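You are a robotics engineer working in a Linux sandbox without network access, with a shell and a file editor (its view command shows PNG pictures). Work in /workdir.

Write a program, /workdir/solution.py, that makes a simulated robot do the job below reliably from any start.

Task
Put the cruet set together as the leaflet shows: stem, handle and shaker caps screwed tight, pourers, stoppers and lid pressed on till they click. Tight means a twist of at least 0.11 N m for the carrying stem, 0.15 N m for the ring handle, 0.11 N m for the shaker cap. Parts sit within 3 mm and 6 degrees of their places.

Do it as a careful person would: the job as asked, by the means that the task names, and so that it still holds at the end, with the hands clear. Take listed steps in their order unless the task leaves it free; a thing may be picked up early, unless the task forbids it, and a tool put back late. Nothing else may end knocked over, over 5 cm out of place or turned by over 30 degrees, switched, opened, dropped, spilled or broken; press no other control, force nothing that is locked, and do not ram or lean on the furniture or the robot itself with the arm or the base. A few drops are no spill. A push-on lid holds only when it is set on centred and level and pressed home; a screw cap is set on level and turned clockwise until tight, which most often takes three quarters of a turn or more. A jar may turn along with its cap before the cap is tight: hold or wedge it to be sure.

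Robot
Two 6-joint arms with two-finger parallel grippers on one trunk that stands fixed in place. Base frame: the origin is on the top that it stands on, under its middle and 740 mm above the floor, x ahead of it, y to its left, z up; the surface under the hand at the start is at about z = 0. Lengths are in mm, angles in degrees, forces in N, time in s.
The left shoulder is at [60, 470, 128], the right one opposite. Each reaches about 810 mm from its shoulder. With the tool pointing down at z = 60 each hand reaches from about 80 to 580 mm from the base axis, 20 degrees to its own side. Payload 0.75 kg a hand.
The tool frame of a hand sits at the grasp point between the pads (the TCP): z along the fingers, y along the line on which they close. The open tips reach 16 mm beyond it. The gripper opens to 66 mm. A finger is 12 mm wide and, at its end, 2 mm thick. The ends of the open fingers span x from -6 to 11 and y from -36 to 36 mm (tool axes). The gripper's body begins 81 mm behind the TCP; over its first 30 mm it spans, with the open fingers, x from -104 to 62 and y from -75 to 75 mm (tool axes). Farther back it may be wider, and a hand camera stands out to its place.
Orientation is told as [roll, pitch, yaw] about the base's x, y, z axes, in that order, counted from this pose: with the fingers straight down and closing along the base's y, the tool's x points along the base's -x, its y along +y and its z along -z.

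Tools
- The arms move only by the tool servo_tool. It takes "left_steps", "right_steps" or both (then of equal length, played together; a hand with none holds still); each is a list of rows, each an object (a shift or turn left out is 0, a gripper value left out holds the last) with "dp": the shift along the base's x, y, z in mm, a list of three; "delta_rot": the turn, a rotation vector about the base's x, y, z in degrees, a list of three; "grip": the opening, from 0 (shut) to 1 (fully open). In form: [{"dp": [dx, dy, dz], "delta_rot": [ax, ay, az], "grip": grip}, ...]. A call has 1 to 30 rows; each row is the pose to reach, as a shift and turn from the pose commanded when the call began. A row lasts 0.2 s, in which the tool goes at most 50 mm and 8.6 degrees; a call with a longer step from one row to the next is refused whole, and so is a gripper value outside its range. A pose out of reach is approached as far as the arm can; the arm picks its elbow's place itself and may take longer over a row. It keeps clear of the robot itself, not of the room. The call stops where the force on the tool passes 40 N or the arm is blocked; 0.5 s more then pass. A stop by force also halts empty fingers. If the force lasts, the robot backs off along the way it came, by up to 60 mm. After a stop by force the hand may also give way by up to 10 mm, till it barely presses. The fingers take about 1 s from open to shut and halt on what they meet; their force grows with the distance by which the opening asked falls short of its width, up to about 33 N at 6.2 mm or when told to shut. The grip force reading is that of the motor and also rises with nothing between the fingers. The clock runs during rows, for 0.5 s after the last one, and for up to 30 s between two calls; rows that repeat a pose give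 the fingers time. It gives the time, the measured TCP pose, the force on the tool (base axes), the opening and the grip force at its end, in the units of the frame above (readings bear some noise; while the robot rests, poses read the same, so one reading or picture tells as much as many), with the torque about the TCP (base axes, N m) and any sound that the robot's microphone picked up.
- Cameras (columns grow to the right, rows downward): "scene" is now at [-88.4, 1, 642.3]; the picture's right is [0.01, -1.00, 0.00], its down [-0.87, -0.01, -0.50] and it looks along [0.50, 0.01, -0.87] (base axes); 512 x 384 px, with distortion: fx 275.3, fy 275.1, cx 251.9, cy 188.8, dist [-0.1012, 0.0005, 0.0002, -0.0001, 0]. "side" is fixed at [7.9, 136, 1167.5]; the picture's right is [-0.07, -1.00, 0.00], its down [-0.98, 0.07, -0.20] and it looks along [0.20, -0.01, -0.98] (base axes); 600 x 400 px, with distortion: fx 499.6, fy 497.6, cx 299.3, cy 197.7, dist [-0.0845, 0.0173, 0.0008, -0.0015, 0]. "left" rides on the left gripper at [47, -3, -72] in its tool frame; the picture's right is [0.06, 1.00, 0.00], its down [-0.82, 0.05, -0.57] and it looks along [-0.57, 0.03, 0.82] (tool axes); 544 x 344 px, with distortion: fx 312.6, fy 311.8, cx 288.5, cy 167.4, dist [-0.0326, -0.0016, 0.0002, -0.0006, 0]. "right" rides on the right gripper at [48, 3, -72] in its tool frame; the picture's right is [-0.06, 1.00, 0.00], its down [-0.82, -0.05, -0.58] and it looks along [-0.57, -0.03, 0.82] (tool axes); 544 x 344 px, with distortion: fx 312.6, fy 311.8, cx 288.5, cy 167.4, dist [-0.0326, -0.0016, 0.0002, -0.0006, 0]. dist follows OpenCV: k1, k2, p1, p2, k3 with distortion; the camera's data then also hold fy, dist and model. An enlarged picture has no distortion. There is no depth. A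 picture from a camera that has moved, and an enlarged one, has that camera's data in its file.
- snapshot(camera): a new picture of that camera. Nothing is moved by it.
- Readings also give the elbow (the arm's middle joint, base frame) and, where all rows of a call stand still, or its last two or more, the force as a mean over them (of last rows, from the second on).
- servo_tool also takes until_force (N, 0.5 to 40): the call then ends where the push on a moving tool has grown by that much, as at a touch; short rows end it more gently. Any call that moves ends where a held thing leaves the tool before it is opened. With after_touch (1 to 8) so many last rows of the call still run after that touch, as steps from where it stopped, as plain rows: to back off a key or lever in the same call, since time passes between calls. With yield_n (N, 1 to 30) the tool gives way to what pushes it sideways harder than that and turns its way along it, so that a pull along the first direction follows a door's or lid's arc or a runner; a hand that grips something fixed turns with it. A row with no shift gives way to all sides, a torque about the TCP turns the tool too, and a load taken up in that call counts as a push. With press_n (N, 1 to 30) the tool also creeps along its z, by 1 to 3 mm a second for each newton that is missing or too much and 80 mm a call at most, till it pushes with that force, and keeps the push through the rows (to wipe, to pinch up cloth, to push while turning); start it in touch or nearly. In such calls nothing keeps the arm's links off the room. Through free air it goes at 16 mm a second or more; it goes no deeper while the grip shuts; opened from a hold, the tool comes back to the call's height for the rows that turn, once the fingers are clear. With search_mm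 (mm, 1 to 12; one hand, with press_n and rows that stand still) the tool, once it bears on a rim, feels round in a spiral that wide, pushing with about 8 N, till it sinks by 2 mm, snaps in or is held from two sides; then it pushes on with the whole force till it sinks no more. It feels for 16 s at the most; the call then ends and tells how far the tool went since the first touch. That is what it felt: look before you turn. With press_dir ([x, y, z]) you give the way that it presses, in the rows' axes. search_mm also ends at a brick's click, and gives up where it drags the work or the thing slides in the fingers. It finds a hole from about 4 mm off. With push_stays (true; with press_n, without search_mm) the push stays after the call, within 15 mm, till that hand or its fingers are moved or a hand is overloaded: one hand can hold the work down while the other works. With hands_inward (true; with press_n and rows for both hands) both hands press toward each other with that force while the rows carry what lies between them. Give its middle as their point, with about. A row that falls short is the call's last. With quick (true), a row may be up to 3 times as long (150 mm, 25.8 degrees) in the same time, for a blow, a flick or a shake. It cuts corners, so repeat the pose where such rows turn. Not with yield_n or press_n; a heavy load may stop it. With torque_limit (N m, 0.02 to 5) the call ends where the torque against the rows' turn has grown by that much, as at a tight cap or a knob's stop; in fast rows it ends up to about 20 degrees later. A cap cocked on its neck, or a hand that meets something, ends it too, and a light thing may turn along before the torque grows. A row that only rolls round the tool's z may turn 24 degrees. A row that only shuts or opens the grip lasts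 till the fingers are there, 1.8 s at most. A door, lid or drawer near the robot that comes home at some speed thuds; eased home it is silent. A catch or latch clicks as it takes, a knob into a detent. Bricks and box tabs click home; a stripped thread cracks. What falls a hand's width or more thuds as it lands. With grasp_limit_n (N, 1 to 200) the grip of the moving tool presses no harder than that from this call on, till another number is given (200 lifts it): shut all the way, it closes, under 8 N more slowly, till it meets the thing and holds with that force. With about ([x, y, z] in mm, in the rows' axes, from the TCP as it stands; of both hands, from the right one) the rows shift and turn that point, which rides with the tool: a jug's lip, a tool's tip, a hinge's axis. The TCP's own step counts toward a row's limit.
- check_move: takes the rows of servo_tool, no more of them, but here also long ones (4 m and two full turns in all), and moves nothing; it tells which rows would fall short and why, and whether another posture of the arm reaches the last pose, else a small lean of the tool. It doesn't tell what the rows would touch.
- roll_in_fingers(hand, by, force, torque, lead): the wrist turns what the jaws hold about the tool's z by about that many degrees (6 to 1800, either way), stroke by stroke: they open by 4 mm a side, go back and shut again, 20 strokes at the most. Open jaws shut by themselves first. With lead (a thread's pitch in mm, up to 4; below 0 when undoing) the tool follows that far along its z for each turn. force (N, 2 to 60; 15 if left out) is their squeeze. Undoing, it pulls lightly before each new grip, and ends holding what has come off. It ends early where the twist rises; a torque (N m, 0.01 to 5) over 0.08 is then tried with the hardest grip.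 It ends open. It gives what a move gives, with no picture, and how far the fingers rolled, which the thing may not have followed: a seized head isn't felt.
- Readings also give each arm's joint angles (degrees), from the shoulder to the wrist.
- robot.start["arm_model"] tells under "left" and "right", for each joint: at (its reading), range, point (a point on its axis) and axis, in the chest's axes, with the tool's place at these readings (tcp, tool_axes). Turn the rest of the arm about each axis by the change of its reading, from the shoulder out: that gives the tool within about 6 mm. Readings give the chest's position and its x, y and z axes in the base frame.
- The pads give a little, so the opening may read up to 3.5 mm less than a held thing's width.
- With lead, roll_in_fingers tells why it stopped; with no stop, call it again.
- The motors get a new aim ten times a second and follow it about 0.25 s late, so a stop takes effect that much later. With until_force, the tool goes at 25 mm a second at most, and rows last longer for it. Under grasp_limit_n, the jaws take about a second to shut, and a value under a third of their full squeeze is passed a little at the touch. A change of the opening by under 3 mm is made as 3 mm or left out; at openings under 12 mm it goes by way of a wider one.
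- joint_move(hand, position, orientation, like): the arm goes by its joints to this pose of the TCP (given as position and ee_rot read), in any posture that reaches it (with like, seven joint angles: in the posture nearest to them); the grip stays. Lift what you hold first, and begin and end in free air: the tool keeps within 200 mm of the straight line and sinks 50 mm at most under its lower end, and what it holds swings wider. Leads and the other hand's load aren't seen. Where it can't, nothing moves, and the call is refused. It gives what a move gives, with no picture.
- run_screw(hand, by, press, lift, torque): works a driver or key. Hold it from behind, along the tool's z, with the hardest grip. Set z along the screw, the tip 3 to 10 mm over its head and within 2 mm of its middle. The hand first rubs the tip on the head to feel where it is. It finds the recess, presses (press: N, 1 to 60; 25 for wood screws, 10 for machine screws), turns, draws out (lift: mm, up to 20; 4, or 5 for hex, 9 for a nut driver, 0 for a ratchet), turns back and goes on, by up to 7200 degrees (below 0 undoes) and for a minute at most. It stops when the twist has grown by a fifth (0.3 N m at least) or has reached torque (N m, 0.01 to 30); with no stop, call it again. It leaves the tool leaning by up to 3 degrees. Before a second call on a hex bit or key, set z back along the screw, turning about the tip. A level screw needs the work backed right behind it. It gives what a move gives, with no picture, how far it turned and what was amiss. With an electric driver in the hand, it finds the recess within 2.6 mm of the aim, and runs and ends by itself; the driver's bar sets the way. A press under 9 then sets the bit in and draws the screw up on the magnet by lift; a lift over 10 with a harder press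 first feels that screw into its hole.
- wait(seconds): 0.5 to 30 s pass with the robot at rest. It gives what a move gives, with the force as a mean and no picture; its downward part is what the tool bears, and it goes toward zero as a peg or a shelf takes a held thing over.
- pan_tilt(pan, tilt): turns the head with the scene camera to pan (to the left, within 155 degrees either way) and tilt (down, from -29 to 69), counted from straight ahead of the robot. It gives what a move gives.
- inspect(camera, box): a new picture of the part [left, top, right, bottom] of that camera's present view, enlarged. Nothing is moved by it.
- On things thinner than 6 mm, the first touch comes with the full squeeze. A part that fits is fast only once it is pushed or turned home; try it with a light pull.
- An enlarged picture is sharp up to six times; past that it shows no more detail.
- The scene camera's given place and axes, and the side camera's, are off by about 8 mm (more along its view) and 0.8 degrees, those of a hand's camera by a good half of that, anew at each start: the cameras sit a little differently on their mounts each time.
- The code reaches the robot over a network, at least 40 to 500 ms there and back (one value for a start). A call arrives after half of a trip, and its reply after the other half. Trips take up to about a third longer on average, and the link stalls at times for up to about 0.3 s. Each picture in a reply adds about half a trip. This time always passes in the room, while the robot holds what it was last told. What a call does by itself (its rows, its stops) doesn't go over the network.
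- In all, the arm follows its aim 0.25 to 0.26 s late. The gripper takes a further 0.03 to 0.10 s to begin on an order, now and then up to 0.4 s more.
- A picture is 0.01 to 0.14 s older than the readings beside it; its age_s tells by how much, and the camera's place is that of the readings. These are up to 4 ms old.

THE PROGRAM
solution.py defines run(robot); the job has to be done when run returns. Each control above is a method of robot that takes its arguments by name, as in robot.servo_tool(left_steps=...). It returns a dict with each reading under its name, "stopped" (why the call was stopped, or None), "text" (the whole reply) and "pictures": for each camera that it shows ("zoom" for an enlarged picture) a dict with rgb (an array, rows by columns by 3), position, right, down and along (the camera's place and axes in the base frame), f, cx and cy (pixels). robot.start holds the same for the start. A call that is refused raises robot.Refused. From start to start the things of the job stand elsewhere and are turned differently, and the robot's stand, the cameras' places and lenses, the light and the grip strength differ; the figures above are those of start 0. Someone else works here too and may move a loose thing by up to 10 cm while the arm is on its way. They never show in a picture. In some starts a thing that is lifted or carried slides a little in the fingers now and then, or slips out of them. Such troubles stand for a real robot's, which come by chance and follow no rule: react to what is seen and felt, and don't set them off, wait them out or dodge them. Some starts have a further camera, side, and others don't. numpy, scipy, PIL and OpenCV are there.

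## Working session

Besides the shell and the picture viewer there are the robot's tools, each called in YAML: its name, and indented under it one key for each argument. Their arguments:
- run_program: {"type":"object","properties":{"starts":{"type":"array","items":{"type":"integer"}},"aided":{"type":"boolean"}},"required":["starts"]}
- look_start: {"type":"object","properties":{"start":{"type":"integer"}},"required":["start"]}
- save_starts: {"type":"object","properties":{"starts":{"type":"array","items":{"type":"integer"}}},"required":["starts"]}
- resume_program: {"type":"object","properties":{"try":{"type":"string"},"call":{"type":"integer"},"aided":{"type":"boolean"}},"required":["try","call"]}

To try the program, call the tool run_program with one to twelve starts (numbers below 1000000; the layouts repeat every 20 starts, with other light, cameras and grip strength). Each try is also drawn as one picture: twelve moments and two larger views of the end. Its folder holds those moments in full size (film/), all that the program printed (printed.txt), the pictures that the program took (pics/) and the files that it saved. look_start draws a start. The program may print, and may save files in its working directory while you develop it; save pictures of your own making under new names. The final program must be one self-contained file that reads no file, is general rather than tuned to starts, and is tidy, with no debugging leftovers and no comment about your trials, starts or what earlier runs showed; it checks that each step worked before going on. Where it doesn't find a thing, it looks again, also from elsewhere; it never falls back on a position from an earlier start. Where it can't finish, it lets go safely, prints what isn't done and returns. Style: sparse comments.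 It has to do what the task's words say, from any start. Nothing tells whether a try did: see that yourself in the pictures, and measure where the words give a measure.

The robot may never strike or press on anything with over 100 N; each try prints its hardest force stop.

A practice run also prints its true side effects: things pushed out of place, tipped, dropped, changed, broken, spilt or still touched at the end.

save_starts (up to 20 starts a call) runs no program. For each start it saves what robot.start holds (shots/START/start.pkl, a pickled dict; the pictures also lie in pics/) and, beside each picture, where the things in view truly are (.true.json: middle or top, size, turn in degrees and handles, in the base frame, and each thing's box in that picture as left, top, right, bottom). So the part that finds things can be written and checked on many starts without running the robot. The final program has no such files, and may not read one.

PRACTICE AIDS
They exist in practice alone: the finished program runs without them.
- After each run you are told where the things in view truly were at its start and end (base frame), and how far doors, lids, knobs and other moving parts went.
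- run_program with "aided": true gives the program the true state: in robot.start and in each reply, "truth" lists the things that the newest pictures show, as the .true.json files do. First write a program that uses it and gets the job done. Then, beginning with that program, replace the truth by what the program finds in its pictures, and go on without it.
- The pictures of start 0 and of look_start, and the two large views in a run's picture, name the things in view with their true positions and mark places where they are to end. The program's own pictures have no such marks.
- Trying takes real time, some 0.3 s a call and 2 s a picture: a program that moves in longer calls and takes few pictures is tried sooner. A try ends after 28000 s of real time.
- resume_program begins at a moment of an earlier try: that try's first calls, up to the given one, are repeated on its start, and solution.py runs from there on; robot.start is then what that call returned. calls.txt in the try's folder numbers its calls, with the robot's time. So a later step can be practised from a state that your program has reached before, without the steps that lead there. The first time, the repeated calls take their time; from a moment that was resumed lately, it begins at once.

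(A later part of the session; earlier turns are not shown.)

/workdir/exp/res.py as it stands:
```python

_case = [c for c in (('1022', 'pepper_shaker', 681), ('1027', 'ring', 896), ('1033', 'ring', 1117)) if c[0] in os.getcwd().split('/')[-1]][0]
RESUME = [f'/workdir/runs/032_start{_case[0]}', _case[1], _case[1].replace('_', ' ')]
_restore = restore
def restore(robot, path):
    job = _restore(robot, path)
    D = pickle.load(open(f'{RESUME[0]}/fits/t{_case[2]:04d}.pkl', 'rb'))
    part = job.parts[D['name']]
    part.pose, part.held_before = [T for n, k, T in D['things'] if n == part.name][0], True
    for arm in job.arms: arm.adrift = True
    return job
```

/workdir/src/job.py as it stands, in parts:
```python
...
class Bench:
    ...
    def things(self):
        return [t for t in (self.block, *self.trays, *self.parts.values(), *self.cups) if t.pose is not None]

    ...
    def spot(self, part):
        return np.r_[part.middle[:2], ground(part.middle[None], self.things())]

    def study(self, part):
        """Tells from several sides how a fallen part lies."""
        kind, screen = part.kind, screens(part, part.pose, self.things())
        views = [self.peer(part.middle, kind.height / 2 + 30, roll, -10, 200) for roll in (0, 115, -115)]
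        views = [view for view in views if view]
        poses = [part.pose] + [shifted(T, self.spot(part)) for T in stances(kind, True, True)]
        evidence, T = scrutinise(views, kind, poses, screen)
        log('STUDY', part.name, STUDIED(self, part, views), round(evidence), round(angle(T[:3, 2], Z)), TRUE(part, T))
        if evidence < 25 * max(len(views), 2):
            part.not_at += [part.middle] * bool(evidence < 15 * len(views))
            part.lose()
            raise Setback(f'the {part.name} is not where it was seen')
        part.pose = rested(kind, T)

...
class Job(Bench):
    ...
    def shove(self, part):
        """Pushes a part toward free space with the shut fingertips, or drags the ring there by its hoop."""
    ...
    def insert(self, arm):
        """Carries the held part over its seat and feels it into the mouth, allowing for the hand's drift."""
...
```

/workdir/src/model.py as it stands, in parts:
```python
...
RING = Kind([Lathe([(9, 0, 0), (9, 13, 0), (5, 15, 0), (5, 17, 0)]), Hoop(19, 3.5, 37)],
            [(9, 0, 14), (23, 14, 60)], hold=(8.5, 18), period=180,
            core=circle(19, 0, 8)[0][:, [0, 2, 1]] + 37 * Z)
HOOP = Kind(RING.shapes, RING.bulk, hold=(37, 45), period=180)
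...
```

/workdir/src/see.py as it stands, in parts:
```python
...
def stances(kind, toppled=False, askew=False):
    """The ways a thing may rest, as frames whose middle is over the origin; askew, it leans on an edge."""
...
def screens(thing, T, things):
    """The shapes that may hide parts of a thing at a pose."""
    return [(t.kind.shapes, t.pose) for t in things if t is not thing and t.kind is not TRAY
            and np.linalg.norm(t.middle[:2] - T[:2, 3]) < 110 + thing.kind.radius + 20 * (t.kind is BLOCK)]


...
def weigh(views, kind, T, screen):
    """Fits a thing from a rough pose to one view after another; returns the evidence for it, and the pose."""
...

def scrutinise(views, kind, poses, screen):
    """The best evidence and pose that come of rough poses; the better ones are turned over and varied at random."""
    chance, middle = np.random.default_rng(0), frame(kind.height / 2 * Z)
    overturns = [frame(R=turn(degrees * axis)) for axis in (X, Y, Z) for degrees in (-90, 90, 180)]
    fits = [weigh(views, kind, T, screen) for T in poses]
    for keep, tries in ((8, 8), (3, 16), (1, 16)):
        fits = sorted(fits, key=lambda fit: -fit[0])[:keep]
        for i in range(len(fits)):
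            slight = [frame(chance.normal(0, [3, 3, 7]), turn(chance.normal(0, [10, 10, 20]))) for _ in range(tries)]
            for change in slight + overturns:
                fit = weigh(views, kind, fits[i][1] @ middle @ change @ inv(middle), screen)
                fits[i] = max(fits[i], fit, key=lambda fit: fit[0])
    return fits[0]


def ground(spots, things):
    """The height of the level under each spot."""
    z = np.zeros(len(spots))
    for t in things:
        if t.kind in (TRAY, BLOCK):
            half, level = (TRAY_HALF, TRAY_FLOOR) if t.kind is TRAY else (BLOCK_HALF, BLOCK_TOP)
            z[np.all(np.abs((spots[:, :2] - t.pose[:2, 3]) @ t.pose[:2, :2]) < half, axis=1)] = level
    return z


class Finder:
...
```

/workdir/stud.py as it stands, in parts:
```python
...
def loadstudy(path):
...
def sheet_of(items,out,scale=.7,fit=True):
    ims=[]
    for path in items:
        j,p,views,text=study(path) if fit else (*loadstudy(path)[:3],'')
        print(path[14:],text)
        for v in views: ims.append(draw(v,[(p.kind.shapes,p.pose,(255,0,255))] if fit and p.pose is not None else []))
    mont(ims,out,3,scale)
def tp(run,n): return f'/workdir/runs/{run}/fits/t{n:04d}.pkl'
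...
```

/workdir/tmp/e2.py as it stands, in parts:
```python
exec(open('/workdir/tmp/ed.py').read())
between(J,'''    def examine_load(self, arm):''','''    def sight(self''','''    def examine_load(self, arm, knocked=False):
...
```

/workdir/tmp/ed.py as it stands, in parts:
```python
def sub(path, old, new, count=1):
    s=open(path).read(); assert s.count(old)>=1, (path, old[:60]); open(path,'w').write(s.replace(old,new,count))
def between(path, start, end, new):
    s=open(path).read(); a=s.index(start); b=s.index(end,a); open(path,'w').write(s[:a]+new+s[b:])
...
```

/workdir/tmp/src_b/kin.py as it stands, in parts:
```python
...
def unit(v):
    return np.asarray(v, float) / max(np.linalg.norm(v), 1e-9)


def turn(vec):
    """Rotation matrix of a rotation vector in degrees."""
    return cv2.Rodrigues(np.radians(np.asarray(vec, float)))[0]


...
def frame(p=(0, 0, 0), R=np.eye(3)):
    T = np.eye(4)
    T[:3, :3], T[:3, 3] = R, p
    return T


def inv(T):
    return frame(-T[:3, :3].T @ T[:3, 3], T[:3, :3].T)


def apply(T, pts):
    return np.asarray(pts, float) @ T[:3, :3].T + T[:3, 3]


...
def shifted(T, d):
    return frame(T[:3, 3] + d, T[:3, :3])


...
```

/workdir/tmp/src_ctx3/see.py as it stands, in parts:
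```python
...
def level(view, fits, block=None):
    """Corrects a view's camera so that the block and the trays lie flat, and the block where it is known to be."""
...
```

```bash
cd /workdir && python3 build.py src/devhook.py && (K=0 timeout 560 python3 - < tmp/m.py > tmp/m0.txt 2>&1 & K=1 timeout 560 python3 - < tmp/m.py > tmp/m1.txt 2>&1; wait); tail -n 4 tmp/m0.txt tmp/m1.txt | cut -c1-200; python3 build.py src/devhook.py exp/res.py
```

```text
2193 lines
==> tmp/m0.txt <==
12 None t=954 calls=527 pics=226 cpu=7 SCREW salt cap 7.2 l lean -8 [170]; SCREW pepper cap 6.8 r lean -8 [200]
14 None t=971 calls=535 pics=225 cpu=24 oil pourer(l,68) 8; vinegar pourer(r,63) 14; salt shaker(l,30) 9; SCREW salt cap 7.4 r lean -8 [160]; SCREW pepper cap 7.0 r lean -8 [190]; ring(r,35) 14
16 None t=1047 calls=576 pics=235 cpu=27 oil stopper(l,90) 13 ends VIA [298. 389.] (direct inf); vinegar stopper(r,90) 10  VIA [ 338. -349.] (direct 14.2); salt shaker(l,30) 10; SCREW salt cap 7.2 r l
18 None t=1018 calls=551 pics=231 cpu=12 vinegar pourer(r,63) 12; SCREW salt cap 7.3 r lean -8 [170]; SCREW pepper cap 7.4 r lean -8 [180]; ring(r,15) 13  VIA [160. 120.] (direct 16.4)

==> tmp/m1.txt <==
13 None t=1045 calls=586 pics=240 cpu=28 oil pourer(l,90) 13 ends VIA [297. 382.] (direct 45.9); vinegar stopper(r,90) 10  VIA [ 198. -111.] (direct 17.3); SCREW salt cap 7.5 r lean -8 [170]; SCREW pe
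15 None t=1063 calls=579 pics=240 cpu=27 oil pourer(l,90) 16  VIA [389. 376.] (direct 19.7); vinegar stopper(r,93) 10; pepper shaker(r,5) 10  VIA [100.   0.] (direct inf); SCREW salt cap 7.9 l lean -8
17 None t=967 calls=534 pics=225 cpu=7 SCREW salt cap 7.7 l lean -8 [160]; SCREW pepper cap 6.7 r lean -8 [210]
19 None t=955 calls=532 pics=226 cpu=7 SCREW salt cap 7.5 l lean -8 [170]; SCREW pepper cap 6.6 r lean -8 [200]
2204 lines
```

resume_program:
  try: "runs/032_start1033"
  call: 1109
  aided: true

```text
start 1033: the program ran to its end; ended at 2302 s after 206 calls; force stops 0; side effects: none; picture: runs/036_start1033/film.png
truly, at the start (base frame, mm): cruet block middle [325.0, 0.0, 23.0], turned -29.0 degrees; oil cruet middle [405.0, 295.0, 57.0], turned -90.0 degrees; vinegar cruet middle [405.0, -295.0, 50.0], turned -90.0 degrees; salt shaker middle [245.0, 310.0, 35.0], turned -90.0 degrees; pepper shaker middle [245.0, -310.0, 35.0], turned -90.0 degrees; toothpick pot middle [245.0, 188.0, 39.0], turned -90.0 degrees; carrying stem middle [420.0, 190.0, 69.0], turned -90.0 degrees; ring handle middle [420.0, -195.0, 34.0], turned -90.0 degrees; oil pourer middle [298.0, 314.0, 17.0], turned -122.0 degrees; oil stopper middle [385.0, 239.0, 12.0], turned -94.0 degrees; vinegar pourer middle [325.0, -310.0, 24.0], turned -90.0 degrees; vinegar stopper middle [364.0, -219.0, 12.0], turned 3.0 degrees; shaker cap middle [245.0, 250.0, 11.0], turned -90.0 degrees; shaker cap middle [245.0, -250.0, 11.0], turned -90.0 degrees; toothpick lid middle [245.0, -188.0, 14.0], turned -90.0 degrees; parts tray middle [330.0, -250.0, 9.0], turned -90.0 degrees
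truly, at the end (base frame, mm): cruet block middle [323.0, 6.0, 23.0], turned -26.0 degrees; oil cruet middle [282.0, 66.0, 66.0], turned 39.0 degrees; vinegar cruet middle [396.0, 12.0, 59.0], turned 94.0 degrees; salt shaker middle [250.0, 5.0, 44.0], turned 152.0 degrees; pepper shaker middle [368.0, -52.0, 44.0], turned -118.0 degrees; toothpick pot middle [309.0, -23.0, 48.0], turned -45.0 degrees; carrying stem middle [339.0, 39.0, 100.0], turned -152.0 degrees; ring handle middle [339.0, 39.0, 185.0], turned -23.0 degrees; oil pourer middle [282.0, 66.0, 125.0], turned 23.0 degrees; oil stopper middle [282.0, 66.0, 140.0], turned 68.0 degrees; vinegar pourer middle [396.0, 12.0, 112.0], turned -116.0 degrees; vinegar stopper middle [396.0, 12.0, 127.0], turned 72.0 degrees; shaker cap middle [250.0, 5.0, 72.0], turned -28.0 degrees; shaker cap middle [368.0, -52.0, 72.0], turned 61.0 degrees; toothpick lid middle [309.0, -23.0, 85.0], turned -27.0 degrees; parts tray middle [329.0, 250.0, 9.0], turned -90.0 degrees
Setback: no hold is found on the ring
Setback: no hold is found on the ring
```

```bash
cd /workdir; grep -E "^(STUDY|SHOVE|SETBACK|CHOOSE|SCREW|TIGHT)" runs/036_start1033/trace.txt | cut -c1-190
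```

```text
STUDY ring call 1094 views [1, 1, 1] 230 153 <ring 294,-71 z-4-60 y152 t153 err [-0.1  0.2  0.3]>
SHOVE ring 20.6 right [337.3 -90.6  48.5 -45.    0.   20. ] [-0.9  0.3  0. ]
SETBACK no hold is found on the ring
STUDY ring call 1117 views [1, 1, 1] 229 147 <ring 267,-63 z-8-61 y135 t147 err [-0.1  0.4 -0.1]>
SHOVE ring 11.2 right [308.4 -78.8  49.5 135.    0.  -20. ] [-0.9  0.3  0. ]
SETBACK no hold is found on the ring
STUDY ring call 1139 views [1, 1, 1] 278 133 <ring 241,-64 z-6-52 y129 t133 err [ 0.6 -0.3 -0.5]>
CHOOSE ring right 14.3 14.3 78 [246.2 -59.8  45.5  44.5   0.  -55. ]  False
SCREW ring 5.3 left 0 [[93.0, -207.0]] [340.2  41.4 180.4 -46.8   0.  -10. ]
TIGHT 1460 13 39
```

resume_program:
  try: "runs/032_start1022"
  call: 673
  aided: true

```text
start 1022: the program ran to its end; ended at 1464 s after 117 calls; force stops 0; side effects: none; picture: runs/037_start1022/film.png
truly, at the start (base frame, mm): cruet block middle [350.0, -39.0, 23.0], turned -152.0 degrees; oil cruet middle [466.0, 252.0, 57.0], turned -91.0 degrees; vinegar cruet middle [455.0, -345.0, 50.0], turned -90.0 degrees; salt shaker middle [307.0, 269.0, 35.0], turned -91.0 degrees; pepper shaker middle [295.0, -360.0, 35.0], turned -90.0 degrees; toothpick pot middle [305.0, 147.0, 39.0], turned -91.0 degrees; carrying stem middle [480.0, 147.0, 69.0], turned -91.0 degrees; ring handle middle [470.0, -245.0, 34.0], turned -90.0 degrees; oil pourer middle [361.0, 276.0, 17.0], turned -141.0 degrees; oil stopper middle [420.0, 181.0, 12.0], turned 107.0 degrees; vinegar pourer middle [375.0, -360.0, 24.0], turned -90.0 degrees; vinegar stopper middle [427.0, -278.0, 12.0], turned 34.0 degrees; shaker cap middle [306.0, 209.0, 11.0], turned -91.0 degrees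; shaker cap middle [295.0, -300.0, 11.0], turned -90.0 degrees; toothpick lid middle [295.0, -238.0, 14.0], turned -90.0 degrees; parts tray middle [391.0, 208.0, 9.0], turned -91.0 degrees
truly, at the end (base frame, mm): cruet block middle [350.0, -40.0, 23.0], turned -153.0 degrees; oil cruet middle [422.0, -44.0, 66.0], turned -92.0 degrees; vinegar cruet middle [311.0, -101.0, 59.0], turned 6.0 degrees; salt shaker middle [394.0, 20.0, 44.0], turned -153.0 degrees; pepper shaker middle [277.0, -41.0, 44.0], turned 118.0 degrees; toothpick pot middle [304.0, 148.0, 39.0], turned -91.0 degrees; carrying stem middle [367.0, -72.0, 100.0], turned 143.0 degrees; ring handle middle [468.0, -244.0, 34.0], turned -90.0 degrees; oil pourer middle [422.0, -44.0, 125.0], turned 129.0 degrees; oil stopper middle [422.0, -44.0, 140.0], turned 63.0 degrees; vinegar pourer middle [311.0, -101.0, 112.0], turned 24.0 degrees; vinegar stopper middle [311.0, -101.0, 127.0], turned -179.0 degrees; shaker cap middle [305.0, 210.0, 11.0], turned -91.0 degrees; shaker cap middle [293.0, -299.0, 11.0], turned -90.0 degrees; toothpick lid middle [293.0, -237.0, 14.0], turned -90.0 degrees; parts tray middle [378.0, -299.0, 9.0], turned -90.0 degrees
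Setback: no hold is found on the pepper shaker
```

resume_program:
  try: "runs/032_start1027"
  call: 888
  aided: true

```text
start 1027: the program ran to its end; ended at 2313 s after 209 calls; force stops 0; side effects: none; picture: runs/038_start1027/film.png
truly, at the start (base frame, mm): cruet block middle [278.0, -53.0, 23.0], turned -72.0 degrees; oil cruet middle [356.0, 247.0, 57.0], turned -100.0 degrees; vinegar cruet middle [365.0, -357.0, 50.0], turned -89.0 degrees; salt shaker middle [200.0, 289.0, 35.0], turned -100.0 degrees; pepper shaker middle [205.0, -374.0, 35.0], turned -89.0 degrees; toothpick pot middle [180.0, 169.0, 39.0], turned -100.0 degrees; carrying stem middle [353.0, 141.0, 69.0], turned -100.0 degrees; ring handle middle [379.0, -257.0, 34.0], turned -89.0 degrees; oil pourer middle [299.0, 192.0, 17.0], turned 173.0 degrees; oil stopper middle [241.0, 193.0, 12.0], turned -25.0 degrees; vinegar pourer middle [307.0, -342.0, 17.0], turned 80.0 degrees; vinegar stopper middle [250.0, -300.0, 12.0], turned -58.0 degrees; shaker cap middle [190.0, 230.0, 11.0], turned -100.0 degrees; shaker cap middle [204.0, -314.0, 11.0], turned -89.0 degrees; toothpick lid middle [204.0, -252.0, 14.0], turned -89.0 degrees; parts tray middle [289.0, -313.0, 9.0], turned -89.0 degrees
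truly, at the end (base frame, mm): cruet block middle [277.0, -53.0, 23.0], turned -72.0 degrees; oil cruet middle [293.0, 17.0, 66.0], turned -87.0 degrees; vinegar cruet middle [330.0, -103.0, 59.0], turned 170.0 degrees; salt shaker middle [226.0, -1.0, 44.0], turned -165.0 degrees; pepper shaker middle [266.0, -126.0, 44.0], turned 106.0 degrees; toothpick pot middle [246.0, -64.0, 48.0], turned 68.0 degrees; carrying stem middle [311.0, -42.0, 100.0], turned 60.0 degrees; ring handle middle [434.0, -75.0, 7.0], turned -149.0 degrees; oil pourer middle [293.0, 17.0, 125.0], turned 18.0 degrees; oil stopper middle [293.0, 17.0, 140.0], turned 77.0 degrees; vinegar pourer middle [330.0, -103.0, 112.0], turned -86.0 degrees; vinegar stopper middle [330.0, -103.0, 127.0], turned -85.0 degrees; shaker cap middle [226.0, -1.0, 72.0], turned -134.0 degrees; shaker cap middle [266.0, -126.0, 72.0], turned -29.0 degrees; toothpick lid middle [246.0, -64.0, 86.0], turned 63.0 degrees; parts tray middle [289.0, -314.0, 9.0], turned -90.0 degrees
Setback: the ring has slipped out of the fingers
Setback: the ring is not where it was seen
Setback: the ring is not where it was seen
Setback: the ring is not where it was seen
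Setback: no hold is found on the ring
Setback: the ring is not where it was seen
Setback: the ring is not where it was seen
Setback: the ring is not where it was seen
Setback: the ring is not where it was seen
Setback: the ring is not where it was seen
Setback: the ring is not where it was seen
Setback: no hold is found on the ring
```

```bash
cd /workdir
grep -E "^(STUDY|SHOVE|SETBACK|CHOOSE|SCREW|TIGHT|SURVEY|   seek|   found|   ends)" runs/038_start1027/trace.txt | sed 's/array//g' | cut -c1-175 | head -70
```

```text
SURVEY call 863 t 0 cpu 2.7 unknown [] off [('ring', '<ring 377,-195 z-2-47 y-99 t86 err [  8.7   4.3 -13.9]>')]
STUDY ring call 872 views [1, 1, 1] 168 85 <ring 377,-195 z-2-47 y-89 t86 err [1.6 0.7 0.7]>
CHOOSE ring right 14.0 14.0 68 [ 378.8 -213.4   33.2  -89.6    0.   -17.4]  False
   ends [np.float64(28.11405564275612), np.float64(12.24334009258279)]
   found [ 0.3  0.1  1.1 -0.4 -0.9 -0.6] <ring 377,-195 z-2-47 y-89 t86 err [2.2 0.8 1.6]>
SETBACK the ring has slipped out of the fingers
   seek ring 0.39 (([443.7,  34.3,  -0.1]), ([-0.,  0.,  1.])) <ring 390,-103 z-15-53 y-43 t68 err [ 53.7 137.3  10.9]>
   seek ring 0.4 (([ 358.3, -207.6,    3.1]), ([-0. ,  0.3,  0.9])) <ring 390,-103 z-15-53 y-43 t68 err [-33.1 -95.1  12.5]>
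SURVEY call 895 t 1568.9 cpu 9.6 unknown [] off [('ring', '<ring 390,-103 z-15-53 y-43 t68 err [-33.1 -95.1  12.5]>')]
STUDY ring call 903 views [1, 1, 1] -31 110 <ring 390,-103 z-15-53 y-43 t68 err [ -26.3 -108.    -0.8]>
SETBACK the ring is not where it was seen
   seek ring 0.41 (([231.4,  49.4,   0. ]), ([-0.,  0.,  1.])) <ring 390,-103 z-15-53 y-43 t68 err [-158.6  152.4   11. ]>
   seek ring 0.38 (([ 155.8, -226.8,    4.8]), ([-0.4,  0.1,  0.9])) <ring 390,-103 z-15-53 y-43 t68 err [-245.1 -121.    13.6]>
SURVEY call 910 t 1632.9 cpu 9.8 unknown [] off [('ring', '<ring 390,-103 z-15-53 y-43 t68 err [-245.1 -121.    13.6]>')]
STUDY ring call 917 views [1, 1, 1] -15 102 <ring 390,-103 z-15-53 y-43 t68 err [-237.7 -173.     3. ]>
SETBACK the ring is not where it was seen
   seek ring 0.42 (([231. ,  49.4,   0. ]), ([-0.,  0.,  1.])) <ring 390,-103 z-15-53 y-43 t68 err [-159.   152.4   11. ]>
   seek ring 0.36 (([ 333.9, -207.2,    4.4]), ([-0.1,  0.3,  0.9])) <ring 390,-103 z-15-53 y-43 t68 err [-58.5 -94.9  13.9]>
SURVEY call 924 t 1694.2 cpu 10.6 unknown [] off [('ring', '<ring 390,-103 z-15-53 y-43 t68 err [-58.5 -94.9  13.9]>')]
STUDY ring call 931 views [1, 1, 1] -26 122 <ring 390,-103 z-15-53 y-43 t68 err [ -39.6 -110.1  -14.1]>
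SETBACK the ring is not where it was seen
   seek ring 0.43 (([231.2,  49.3,   0. ]), ([-0.,  0.,  1.])) <ring 390,-103 z-15-53 y-43 t68 err [-158.8  152.3   11. ]>
   seek ring 0.32 (([386.5, -68.6,   1.6]), ([-0.3, -0.2,  0.9])) <ring 390,-103 z-15-53 y-43 t68 err [-11.7  29.   10.9]>
SURVEY call 938 t 1756.1 cpu 9.9 unknown [] off [('ring', '<ring 390,-103 z-15-53 y-43 t68 err [-11.7  29.   10.9]>')]
STUDY ring call 945 views [1, 1, 1] 152 27 <ring 390,-103 z-15-53 y-43 t68 err [ 2.6 -4.3 -3.3]>
SETBACK no hold is found on the ring
   seek ring 0.41 (([231.2,  49.2,   0. ]), ([0., 0., 1.])) <ring 390,-103 z-15-53 y-43 t68 err [-158.8  152.2   11. ]>
   seek ring 0.41 (([ 155.1, -238.3,    2.6]), ([-0.3, -0. ,  0.9])) <ring 390,-103 z-15-53 y-43 t68 err [-245.2 -135.4   11.8]>
SURVEY call 952 t 1821.3 cpu 9.6 unknown [] off [('ring', '<ring 390,-103 z-15-53 y-43 t68 err [-245.2 -135.4   11.8]>')]
STUDY ring call 959 views [1, 1, 1] -4 90 <ring 390,-103 z-15-53 y-43 t68 err [-235.9 -163.4    3.2]>
SETBACK the ring is not where it was seen
   seek ring 0.43 (([230.1,  48.9,  -0. ]), ([0., 0., 1.])) <ring 390,-103 z-15-53 y-43 t68 err [-159.9  151.9   11. ]>
   seek ring 0.34 (([ 316.8, -207.7,    3.7]), ([-0.1,  0.3,  0.9])) <ring 390,-103 z-15-53 y-43 t68 err [-74.7 -95.4  13.2]>
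SURVEY call 966 t 1882.3 cpu 10.2 unknown [] off [('ring', '<ring 390,-103 z-15-53 y-43 t68 err [-74.7 -95.4  13.2]>')]
STUDY ring call 973 views [1, 1, 1] -4 94 <ring 390,-103 z-15-53 y-43 t68 err [ -13.8 -113.1   -6. ]>
SETBACK the ring is not where it was seen
   seek ring 0.42 (([231.4,  49.5,   0. ]), ([-0.,  0.,  1.])) <ring 390,-103 z-15-53 y-43 t68 err [-158.6  152.6   11. ]>
   seek ring 0.31 (([386.8, -67.3,   1.5]), ([-0.3, -0.2,  0.9])) <ring 390,-103 z-15-53 y-43 t68 err [-11.8  30.   10.7]>
SURVEY call 980 t 1943.6 cpu 9.7 unknown [] off [('ring', '<ring 390,-103 z-15-53 y-43 t68 err [-11.8  30.   10.7]>')]
STUDY ring call 987 views [1, 1, 1] 49 153 <ring 390,-103 z-15-53 y-43 t68 err [-2.9 -7.5  1.5]>
SETBACK the ring is not where it was seen
   seek ring 0.38 (([442. ,  38.7,   0.1]), ([0., 0., 1.])) <ring 390,-103 z-15-53 y-43 t68 err [ 52.  141.7  11.1]>
   seek ring 0.28 (([388.3, -70. ,   2.2]), ([-0.3, -0.2,  0.9])) <ring 390,-103 z-15-53 y-43 t68 err [-11.1  28.4  11.3]>
SURVEY call 994 t 2008.9 cpu 9.2 unknown ['ring'] off []
   seek ring 0.46 (([ 392.3, -105.1,   -0. ]), ([-0.,  0.,  1.])) <ring 390,-103 z-15-53 y-43 t68 err [ 2.3 -2.1 11. ]>
   seek ring 0.46 (([ 392.3, -105.1,   -0. ]), ([-0.,  0.,  1.])) <ring 390,-103 z-15-53 y-43 t68 err [ 2.3 -2.1 11. ]>
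STUDY ring call 1003 views [1, 1, 1] 11 157 <ring 390,-103 z-15-53 y-43 t68 err [-30.2 -16.3  -8.2]>
SETBACK the ring is not where it was seen
   seek ring 0.4 (([443.3,  34.1,  -0.1]), ([0., 0., 1.])) <ring 390,-103 z-15-53 y-43 t68 err [ 53.3 137.1  10.9]>
   seek ring 0.3 (([385.5, -69.2,   1.1]), ([-0.3, -0.2,  0.9])) <ring 390,-103 z-15-53 y-43 t68 err [-12.5  27.9  10.4]>
SURVEY call 1010 t 2073.8 cpu 9.4 unknown ['ring'] off []
   seek ring 0.3 (([ 387.2, -119.7,    0. ]), ([-0.,  0.,  1.])) <ring 390,-103 z-15-53 y-43 t68 err [ -2.9 -16.7  11. ]>
   seek ring 0.3 (([ 387.2, -119.7,    0. ]), ([-0.,  0.,  1.])) <ring 390,-103 z-15-53 y-43 t68 err [ -2.9 -16.7  11. ]>
   seek ring 0.35 (([207.5, -73. ,  35. ]), ([0., 0., 1.])) <ring 390,-103 z-15-53 y-43 t68 err [-182.5   30.    46. ]>
   seek ring 0.35 (([207.5, -73. ,  35. ]), ([0., 0., 1.])) <ring 390,-103 z-15-53 y-43 t68 err [-182.5   30.    46. ]>
   seek ring 0.34 (([ 296.8, -219. ,    4. ]), ([-0., -0.,  1.])) <ring 390,-103 z-15-53 y-43 t68 err [ -93.2 -116.    15. ]>
   seek ring 0.39 (([ 335.8, -210.6,    6.6]), ([ 0. , -0.3,  0.9])) <ring 390,-103 z-15-53 y-43 t68 err [ -53.4 -117.2   16. ]>
   seek ring 0.38 (([398. , 186.9,   4. ]), ([-0.,  0.,  1.])) <ring 390,-103 z-15-53 y-43 t68 err [  8.  289.9  15. ]>
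   seek ring 0.38 (([398. , 186.9,   4. ]), ([-0.,  0.,  1.])) <ring 390,-103 z-15-53 y-43 t68 err [  8.  289.9  15. ]>
   seek ring 0.42 (([ 225.7, -216. ,    4. ]), ([-0.,  0.,  1.])) <ring 390,-103 z-15-53 y-43 t68 err [-164.3 -113.    15. ]>
   seek ring 0.42 (([ 225.7, -216. ,    4. ]), ([-0.,  0.,  1.])) <ring 390,-103 z-15-53 y-43 t68 err [-164.3 -113.    15. ]>
STUDY ring call 1030 views [1, 1, 1] 6 68 <ring 390,-103 z-15-53 y-43 t68 err [-127.6  -49.7   58.5]>
SETBACK the ring is not where it was seen
   seek ring 0.4 (([231.4,  49.4,   0. ]), ([-0.,  0.,  1.])) <ring 390,-103 z-15-53 y-43 t68 err [-158.6  152.4   11. ]>
   seek ring 0.31 (([386.4, -69.4,   1.4]), ([-0.3, -0.2,  0.9])) <ring 390,-103 z-15-53 y-43 t68 err [-12.2  28.   10.6]>
SURVEY call 1037 t 2169.3 cpu 9.5 unknown [] off [('ring', '<ring 390,-103 z-15-53 y-43 t68 err [-12.2  28.   10.6]>')]
STUDY ring call 1044 views [1, 1, 1] 13 163 <ring 390,-103 z-15-53 y-43 t68 err [-27.4 -16.1 -10.2]>
SETBACK the ring is not where it was seen
   seek ring 0.41 (([230.9,  49.3,   0. ]), ([0., 0., 1.])) <ring 390,-103 z-15-53 y-43 t68 err [-159.1  152.3   11. ]>
   seek ring 0.31 (([396.6, -78.8,   3.2]), ([-0.3, -0.2,  0.9])) <ring 390,-103 z-15-53 y-43 t68 err [-2.6 16.9 11.8]>
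```

View /workdir/runs/038_start1027/film.png

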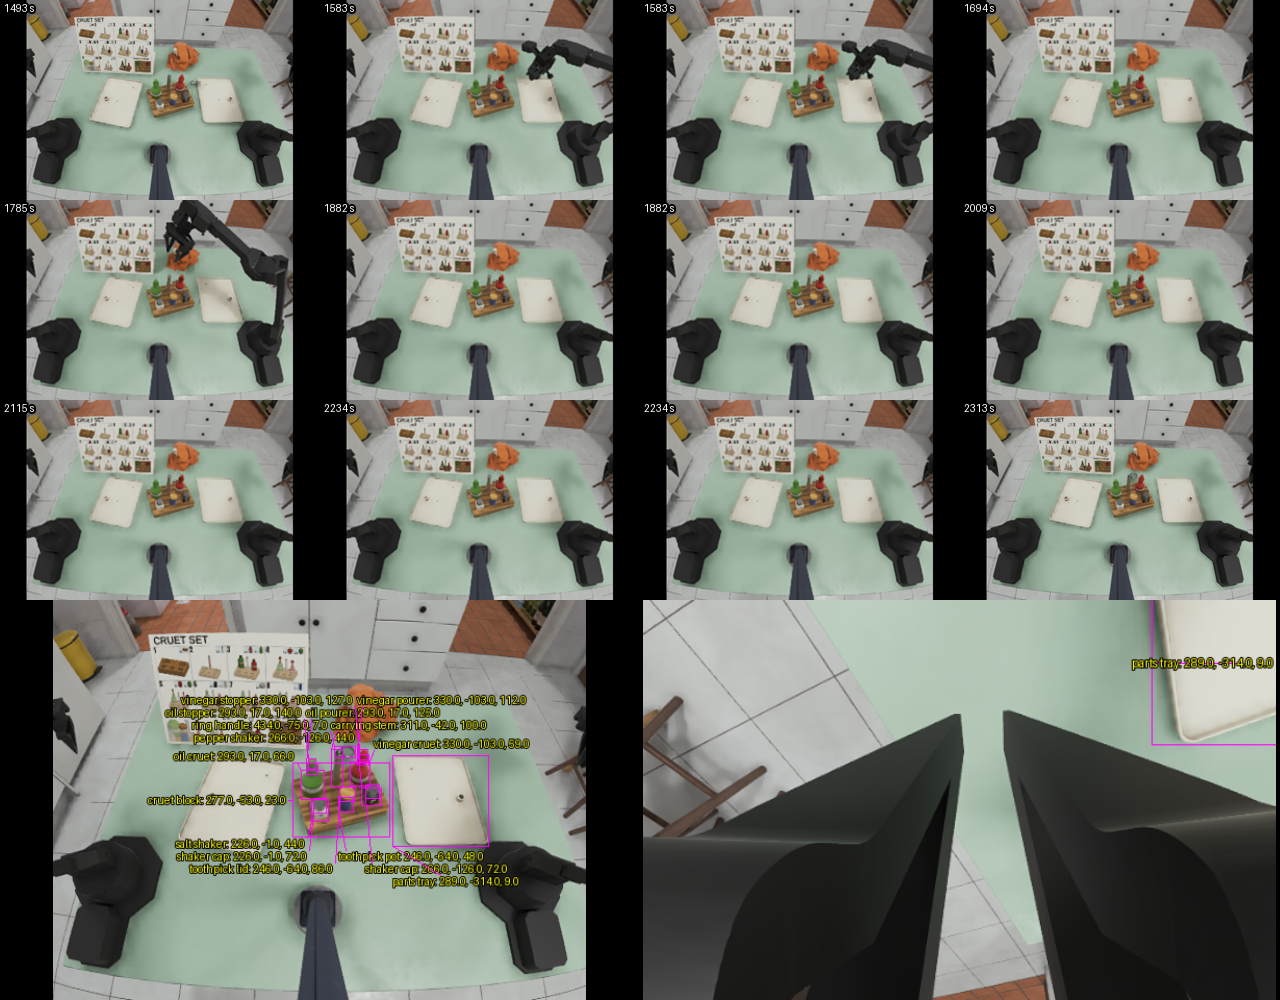

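```bash
cd /workdir && grep -E "^(STUDY|SHOVE|SETBACK|CHOOSE)" runs/038_start1027/trace.txt | tail -5 | cut -c1-175; cat > tmp/x.py <<'E'
import sys; sys.path.insert(0,'/workdir')
from stud import *
sheet_of([tp('038_start1027',945),tp('038_start1027',987)],'/workdir/tmp/v.png',.62)
E
python3 - < tmp/x.py
```

```text
STUDY ring call 1044 views [1, 1, 1] 13 163 <ring 390,-103 z-15-53 y-43 t68 err [-27.4 -16.1 -10.2]>
SETBACK the ring is not where it was seen
STUDY ring call 1058 views [1, 1, 1] 158 77 <ring 390,-103 z-15-53 y-43 t68 err [-0.2  1.7  1.7]>
SHOVE ring 40.2 right [ 381.1 -159.4   40.9  -90.     0.    20. ] [0.2 1.  0. ]
SETBACK no hold is found on the ring
038_start1027/fits/t0945.pkl OFF STUDY ring  139 50  err [  2. -10.  -2.] tilt 50/68 yaw 118/-43.0 cpu 37
038_start1027/fits/t0987.pkl LOST STUDY ring  13 17  true [390.0, -103.0, 19.0] t68
```

View /workdir/tmp/v.png

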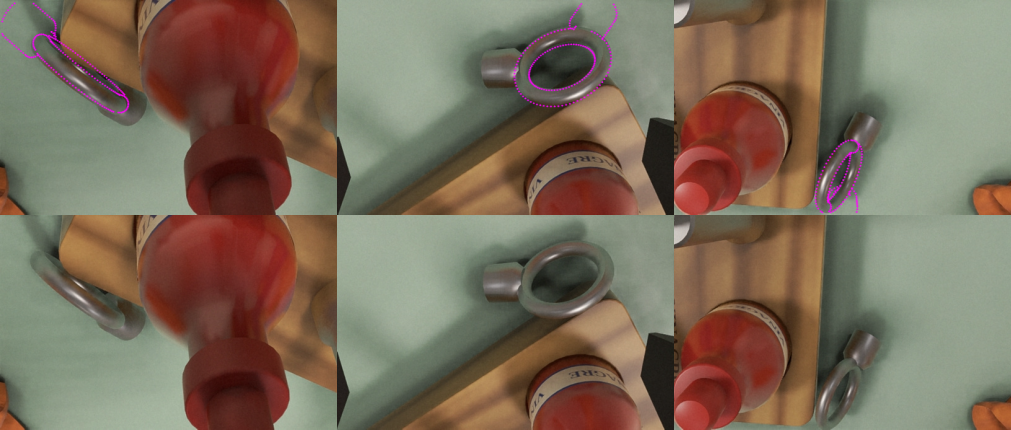

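```bash
cd /workdir && cp -r src tmp/src_c && cat > tmp/x.py <<'E'
exec(open('/workdir/tmp/ed.py').read())
between(S,'def scrutinise(','def ground(','''def scrutinise(views, kind, poses, screen):
    """The best evidence and pose that come of rough poses; the better ones are turned over and varied at random."""
    chance, pivot = np.random.default_rng(), frame((HOOP.grip_height if kind is RING else kind.height / 2) * Z)
    overturns = [frame(R=turn(degrees * axis)) for axis in (X, Y, Z)
                 for degrees in range(0, 360, 30 if kind is RING and axis is Y else 90) if degrees]
    fits = [weigh(views, kind, T, screen) for T in poses]
    for keep, tries in ((8, 8), (3, 16), (1, 16)):
        fits = sorted(fits, key=lambda fit: -fit[0])[:keep]
        for i in range(len(fits)):
            slight = [frame(chance.normal(0, [3, 3, 7]), turn(chance.normal(0, [10, 10, 20]))) for _ in range(tries)]
            for change in slight + overturns:
                fit = weigh(views, kind, fits[i][1] @ pivot @ change @ inv(pivot), screen)
                fits[i] = max(fits[i], fit, key=lambda fit: fit[0])
    return fits[0]


def tumbles(kind, count, scatter):
    """Poses at random, about the origin, in which a thing touches the level."""
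    chance = np.random.default_rng()
    for _ in range(count):
        T = frame(R=turn(chance.normal(0, 120, 3))) @ frame(-kind.height / 2 * Z)
        yield shifted(T, np.r_[chance.normal(0, scatter, 2), -0.8 * apply(T, kind.points)[:, 2].min()])


''')
sub(J,'''        poses = [part.pose] + [shifted(T, self.spot(part)) for T in stances(kind, True, True)]
''','''        poses = [part.pose] + [shifted(T, self.spot(part)) for T in (*stances(kind, True, True), *tumbles(kind, 120, 12))]
''')
E
python3 - < tmp/x.py; grep -n "def turn" -A6 src/kin.py; ls runs/0*/fits/t*.pkl | wc -l
(timeout 575 python3 stud.py 0 2 '038_start1027/fits/t(0945|0987|1003|1044|1058|0903|0917|1030)' > tmp/d0.txt 2>&1 & timeout 575 python3 stud.py 1 2 '038_start1027/fits/t(0945|0987|1003|1044|1058|0903|0917|1030)' > tmp/d1.txt 2>&1; wait); cat tmp/d0.txt tmp/d1.txt | cut -c1-170
```

```text
26:def turn(vec):
27-    """Rotation matrix of a rotation vector in degrees."""
28-    return cv2.Rodrigues(np.radians(np.asarray(vec, float)))[0]
29-
30-
31:def turn_of(R):
32-    return Rotation.from_matrix(R[:3, :3]).as_rotvec(degrees=True)
33-
34-
35-def frame(p=(0, 0, 0), R=np.eye(3)):
36-    T = np.eye(4)
37-    T[:3, :3], T[:3, 3] = R, p
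189
038 1027 0903 LOST STUDY ring  -33 45  true [390.0, -103.0, 19.0] t68
038 1027 0945 LOST STUDY ring  10 169  true [390.0, -103.0, 19.0] t68
038 1027 1003 LOST STUDY ring  18 160  true [390.0, -103.0, 19.0] t68
038 1027 1044 LOST STUDY ring  17 71  true [390.0, -103.0, 19.0] t68
038 1027 0917 LOST STUDY ring  9 92  true [390.0, -103.0, 19.0] t68
038 1027 0987 ok STUDY ring  200 67  err [0. 1. 1.] tilt 67/68 yaw -97/-43.0 cpu 62
038 1027 1030 LOST STUDY ring  3 93  true [390.0, -103.0, 19.0] t68
038 1027 1058 ok STUDY ring  214 68  err [0. 1. 0.] tilt 68/68 yaw -97/-43.0 cpu 56
```

```bash
cd /workdir && cat > tmp/x.py <<'E'
exec(open('/workdir/tmp/ed.py').read())
sub(S,"    fits = [weigh(views, kind, T, screen) for T in poses]\n","    fits = [weigh(chance.permutation(views), kind, T, screen) for T in poses]\n")
sub(S,"fit = weigh(views, kind, fits[i][1] @ pivot","fit = weigh(chance.permutation(views), kind, fits[i][1] @ pivot")
E
python3 - < tmp/x.py
R='038_start1027/fits/t(0945|0987|1003|1044|1058)'
(timeout 575 python3 stud.py 0 1 "$R" > tmp/d0.txt 2>&1 & timeout 575 python3 stud.py 0 1 "$R" > tmp/d1.txt 2>&1; wait); cat tmp/d0.txt tmp/d1.txt | cut -c1-170; sed -n '/^def refine/,/^def best_of/p' src/fit.py
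```

```text
038 1027 0945 ok STUDY ring  203 68  err [1. 1. 1.] tilt 68/68 yaw -97/-43.0 cpu 56
038 1027 0987 LOST STUDY ring  22 53  true [390.0, -103.0, 19.0] t68
038 1027 1003 ok STUDY ring  218 68  err [1. 1. 1.] tilt 68/68 yaw -97/-43.0 cpu 55
038 1027 1044 ok STUDY ring  202 68  err [1. 1. 1.] tilt 68/68 yaw -97/-43.0 cpu 54
038 1027 1058 OFF STUDY ring  158 25  err [ 3. -5. -3.] tilt 25/68 yaw -173/-43.0 cpu 57
038 1027 0945 LOST STUDY ring  23 79  true [390.0, -103.0, 19.0] t68
038 1027 0987 OFF STUDY ring  152 26  err [ 4. -6. -3.] tilt 26/68 yaw 172/-43.0 cpu 58
038 1027 1003 ok STUDY ring  217 68  err [1. 1. 1.] tilt 68/68 yaw -97/-43.0 cpu 57
038 1027 1044 LOST STUDY ring  21 86  true [390.0, -103.0, 19.0] t68
038 1027 1058 OFF STUDY ring  164 31  err [ 2. -3. -3.] tilt 31/68 yaw -137/-43.0 cpu 56
def refine(views, shapes, guess, prior, others=(), search=0.0, start=None):
    """Fits a thing's pose to the edges in the views; search is how many mm the guess may be off."""
    T = guess if start is None else start
    main = views[0]
    if search:
        P, uv, normal = main.edges(shapes, T, others)
        if len(P) < 12:
            return Fit(T, 0.0, 0)
        depth = apply(inv(main.camera) @ T, P)[:, 2].mean()
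        shift = main.best_shift(uv, normal, max(4.0, search * main.f / depth))
        J = pixel_rates(main, T, P).mean(0)
        T = step_pose(T, np.linalg.solve(4 * J.T @ J + prior, 4 * J.T @ shift))
    share = count = 0
    H = np.zeros((6, 6))
    for reach in (12, 8, 5, 3, 3):
        found = []
        for view in views:
            P, uv, normal = view.edges(shapes, T, others)
            if len(P):
                offset, trust = view.match(uv, normal, reach)
                found.append((view, P, uv + offset[:, None] * normal, normal, trust))
        count = sum(len(f[1]) for f in found)
        if count < 12:
            return Fit(T, 0.0, count)
        trust = np.concatenate([f[4] for f in found])
        for width in (0.6 * reach, 0.35 * reach, 0.25 * reach):
            J = np.concatenate([(pixel_rates(v, T, P) * n[..., None]).sum(1) for v, P, _, n, _ in found])
            miss = np.concatenate([((aim - v.project(apply(T, P))) * n).sum(1) for v, P, aim, n, _ in found])
            w = trust / (1 + (miss / width) ** 2) ** 2 * min(0.5, 60.0 / count)
            H = J.T @ (J * w[:, None])
            T = step_pose(T, np.linalg.solve(H + prior, J.T @ (w * miss) - prior @ pose_gap(T, guess)))
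        share = float(np.mean(trust * np.exp(-0.5 * (miss / 1.2) ** 2)))
    return Fit(T, share, count, H)
```

```bash
cd /workdir && cat > tmp/x.py <<'E'
import sys; sys.path.insert(0,'/workdir')
from stud import *
j,p,views,t=loadstudy(tp('038_start1027',1058))
screen=screens(p,p.pose,j.things())
best=max((scrutinise(views,RING,[p.pose]+[shifted(T,j.spot(p)) for T in tumbles(RING,150,5)],screen) for _ in range(3)),key=lambda f:f[0])
print(best[0]); T=best[1]; pickle.dump(T,open('/workdir/tmp/T.pkl','wb'))
pv=frame(37*Z); rng=np.random.default_rng(0)
for name,ax in (('X',X),('Y',Y),('Z',Z)):
  for d in (0,5,10,15,20,30,45):
    print(name,d,[round(weigh([views[k] for k in o],RING,T@pv@frame(R=turn(s*d*ax))@inv(pv),screen)[0]) for s in (1,-1) for o in ((0,1,2),(1,2,0),(2,0,1))])
for d in (5,10,15,20):
    print('shift',d,[round(weigh(rng.permutation(views),RING,shifted(T,d*unit(rng.normal(size=3))),screen)[0]) for _ in range(10)])
E
python3 - < tmp/x.py
```

```text
217.06606734211917
X 0 [214, 214, 214, 214, 214, 214]
X 5 [42, 180, 214, 133, 213, 213]
X 10 [41, 44, 12, 2, 52, 12]
X 15 [-12, 11, 12, -16, 59, 1]
X 20 [-33, -3, -11, -12, -30, -3]
X 30 [-62, -44, -30, -33, -70, -74]
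X 45 [-13, 5, -16, -48, -88, -93]
Y 0 [214, 214, 214, 214, 214, 214]
Y 5 [213, 214, 215, 213, 213, 212]
Y 10 [195, 152, 216, 157, 159, 216]
Y 15 [164, 161, 159, 148, 146, 214]
Y 20 [161, 163, 166, 150, 150, 154]
Y 30 [165, 165, 166, 140, 136, 139]
Y 45 [161, 164, 163, 124, 127, 118]
Z 0 [214, 214, 214, 214, 214, 214]
Z 5 [135, 214, 214, 214, 214, 213]
Z 10 [57, 182, 43, 35, 214, 10]
Z 15 [19, 184, 13, 39, 17, 8]
Z 20 [18, 25, -1, -10, 5, -14]
Z 30 [-4, -2, 6, -16, 6, -20]
Z 45 [-30, -28, -35, -27, -64, -21]
shift 5 [215, 214, 215, 217, 183, 214, 214, 214, 214, 214]
shift 10 [182, 213, 212, 212, 183, 216, 214, 215, 214, 211]
shift 15 [214, 215, 215, 208, 214, 204, 215, 217, 215, 142]
shift 20 [16, 214, 213, 215, 52, 214, -23, 213, 24, 36]
```

```bash
cd /workdir && sed -n '/^class View/,/^def belief/p' src/fit.py; grep -n "def view" -A28 src/arm.py | head -60
```

```text
class View:
    """An undistorted picture with its camera frame and a mask of what the fingers cover."""

    def __init__(self, picture, camera):
        self.rgb = picture['rgb']
        self.f, self.centre = picture['f'], np.array([picture['cx'], picture['cy']]) - 0.5
        self.size = np.array(self.rgb.shape[1::-1])
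        self.camera = camera
        self.smooth = cv2.GaussianBlur(self.rgb.astype(np.float32), (0, 0), 0.8)
        self.covered = np.zeros(self.rgb.shape[:2], np.uint8)

    def pixel(self, pts):
        """Pixels of points given in the camera's frame."""
        return self.f * pts[..., :2] / np.maximum(pts[..., 2:], 1.0) + self.centre

    def project(self, pts):
        return self.pixel(apply(inv(self.camera), pts))

    def on_table(self, T):
        """A fitted pose moved along the line of sight till it stands on the table."""
        eye = self.camera[:3, 3]
        return standing(eye + (T[:3, 3] - eye) * eye[2] / (eye[2] - T[2, 3]), bearing(T[:, 0]))

    def clear(self, uv, border=3):
        ok = np.all((uv > border) & (uv < self.size - 1 - border), axis=-1)
        i = np.clip(uv, 0, self.size - 1).astype(int)
        return ok & (self.covered[i[..., 1], i[..., 0]] == 0)

    def sample(self, uv, image=None):
        image = self.smooth if image is None else image
        flat = uv.reshape(-1, uv.shape[-2], 2).astype(np.float32)
        out = cv2.remap(image, flat, None, cv2.INTER_LINEAR, borderMode=cv2.BORDER_REPLICATE)
        return out.reshape(uv.shape[:-1] + image.shape[2:])

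    def edges(self, shapes, T, others=(), spacing=5.0):
        """Visible edge points of a thing at pose T: own coordinates, pixels and picture normals."""
        M = inv(self.camera) @ T
        P, D = outline(shapes, inv(M)[:3, 3], max(0.5, spacing * max(M[2, 3], 60) / self.f))
        uv = self.pixel(apply(M, P))
        along = self.pixel(apply(M, P + 0.2 * D)) - uv
        size = np.linalg.norm(along, axis=1)
        keep = self.clear(uv) & (size > 0.03 * self.f / max(M[2, 3], 60)) & (apply(M, P)[:, 2] > 20)
        for other, U in others:
            if keep.any():
                back = inv(U)
                keep[keep] = ~hidden(other, apply(back @ T, P[keep]), apply(back, self.camera[:3, 3]), 1.2)
        along = along[keep] / size[keep, None]
        return P[keep], uv[keep], np.column_stack([-along[:, 1], along[:, 0]])

    def glare(self, shapes, T):
        """The share of a thing's outline that lies where the picture is overexposed."""
        uv = self.edges(shapes, T)[1]
        return np.mean(self.sample(uv).min(1) > 245) if len(uv) else 0.0

    def profiles(self, uv, normal, reach):
        """Edge strength along each normal, from -reach to reach pixels."""
        steps = np.arange(-reach - 1, reach + 2.0)
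        along = np.column_stack([normal[:, 1], -normal[:, 0]])
        line_pts = uv[:, None] + steps[None, :, None] * normal[:, None]
        colour = sum(self.sample(line_pts + k * along[:, None]) for k in (-1.5, 0, 1.5)) / 3
        strength = np.linalg.norm(colour[:, 2:] - colour[:, :-2], axis=2) / 2
        return strength * self.clear(line_pts[:, 1:-1], 1)

    def match(self, uv, normal, reach):
        """Offset of the likeliest edge along each normal, and how far it can be trusted."""
        g = self.profiles(uv, normal, reach + 1)
        mid = g[:, 1:-1]
        offsets = np.arange(-reach, reach + 1.0)
        peak = (mid >= g[:, :-2]) & (mid > g[:, 2:])
        merit = peak * mid / (mid + 10) * np.exp(-0.5 * (offsets / (0.6 * reach)) ** 2)
        k, rows = merit.argmax(1), np.arange(len(g))
        a, b, c = g[rows, k], g[rows, k + 1], g[rows, k + 2]
        fine = 0.5 * (a - c) / np.minimum(a - 2 * b + c, -1e-6)
        return offsets[k] + np.clip(fine, -0.5, 0.5), (merit[rows, k] > 0) * b * b / (b * b + 25)

    def best_shift(self, uv, normal, reach):
        """The shift in the picture that puts the most edge under the given edge points."""
        stride = max(1.0, reach / 22)
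        blur = cv2.GaussianBlur(self.smooth, (0, 0), 0.6 * stride)
        gx, gy = (cv2.Sobel(blur, cv2.CV_32F, *d) / 8 * stride ** 0.5 for d in ((1, 0), (0, 1)))
        free = (self.covered == 0).astype(np.float32)
        tensor = np.dstack([(gx * gx).sum(2), 2 * (gx * gy).sum(2), (gy * gy).sum(2)]) * free[..., None]
        every = max(1, len(uv) // 160)
        uv, normal = uv[::every], normal[::every]
        grid = np.arange(-reach, reach + 0.1, stride)
        shifts = np.stack(np.meshgrid(grid, grid), -1).reshape(-1, 2)
        t = self.sample(uv[None] + shifts[:, None], tensor)
        across = (t * np.column_stack([normal[:, 0] ** 2, normal[:, 0] * normal[:, 1], normal[:, 1] ** 2])).sum(2)
        total = t[..., 0] + t[..., 2]
        score = (np.maximum(across, 0) ** 2 / (total + 1e-3) / (total + 16)).mean(1)
        return shifts[np.argmax(score - 0.04 * (shifts ** 2).sum(1) / reach ** 2)]


class Fit:
    """A fitted pose, with the share of edge points that were found and their number."""

    def __init__(self, pose, share, count, information=None):
        self.pose, self.share, self.count, self.information = pose, share, count, information


def best_of(*fits):
    return max(fits, key=lambda fit: fit.share)


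def belief(shift, rotation, axes=np.eye(3), pivot=np.zeros(3)):
157:    def view_from(self, tool, picture, masked=True):
158-        """The view that a picture gives with the tool at a frame, but for what the fingers cover."""
159-        view, pts = View(picture, tool @ self.mount), finger_points(self.width, (TIP, -10, -50))
160-        for finger in (pts[pts[:, 1] >= 0], pts[pts[:, 1] <= 0]) if masked else ():
161-            uv = np.clip(view.project(apply(tool, finger)), -9000, 9000)
162-            cv2.fillConvexPoly(view.covered, cv2.convexHull(uv.astype(np.int32)), 1)
163-        view.covered = cv2.dilate(view.covered, np.ones((2 * int(view.f / 150) + 1,) * 2, np.uint8))
164-        return view
165-
166:    def view(self, points, masked=True):
167-        picture = enlarge(self.robot, self.hand, self.pose @ self.mount, points)
168-        self.read = camera_frame(picture) @ inv(self.nominal)
169-        return self.view_from(self.pose, picture, masked)
170-
171-    @property
172-    def outer_points(self):
173-        """Points on the fingers and on what they hold, in the tool's frame."""
174-        fingers = finger_points(self.width)
175-        return np.r_[fingers, apply(self.in_hand, self.load.kind.points)] if self.load else fingers
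176-
177-    def find_mount(self):
178-        """Finds where the camera really sits from the fingers in its picture."""
179-        for width in (40, 30, 52):
180-            self.open_to(width)
181-            tool = self.pose
182-            view = self.view(apply(tool, padded(finger_points(self.width, (TIP, -15)), 6)), masked=False)
183-            view.camera = self.nominal
184-            starts = [frame(d * self.nominal[:3, 2]) for d in range(-24, 25, 4)]
185-            fit = best_of(*(refine([view], [Fingers(self.width)], np.eye(4), belief(8, 0.5), search=14, start=T)
186-                            for T in starts))
187-            if fit.share > 0.8:
188-                self.mount = inv(fit.pose) @ self.nominal
189-                return
190-        raise Setback(f'the {self.hand} camera does not show its fingers')
```

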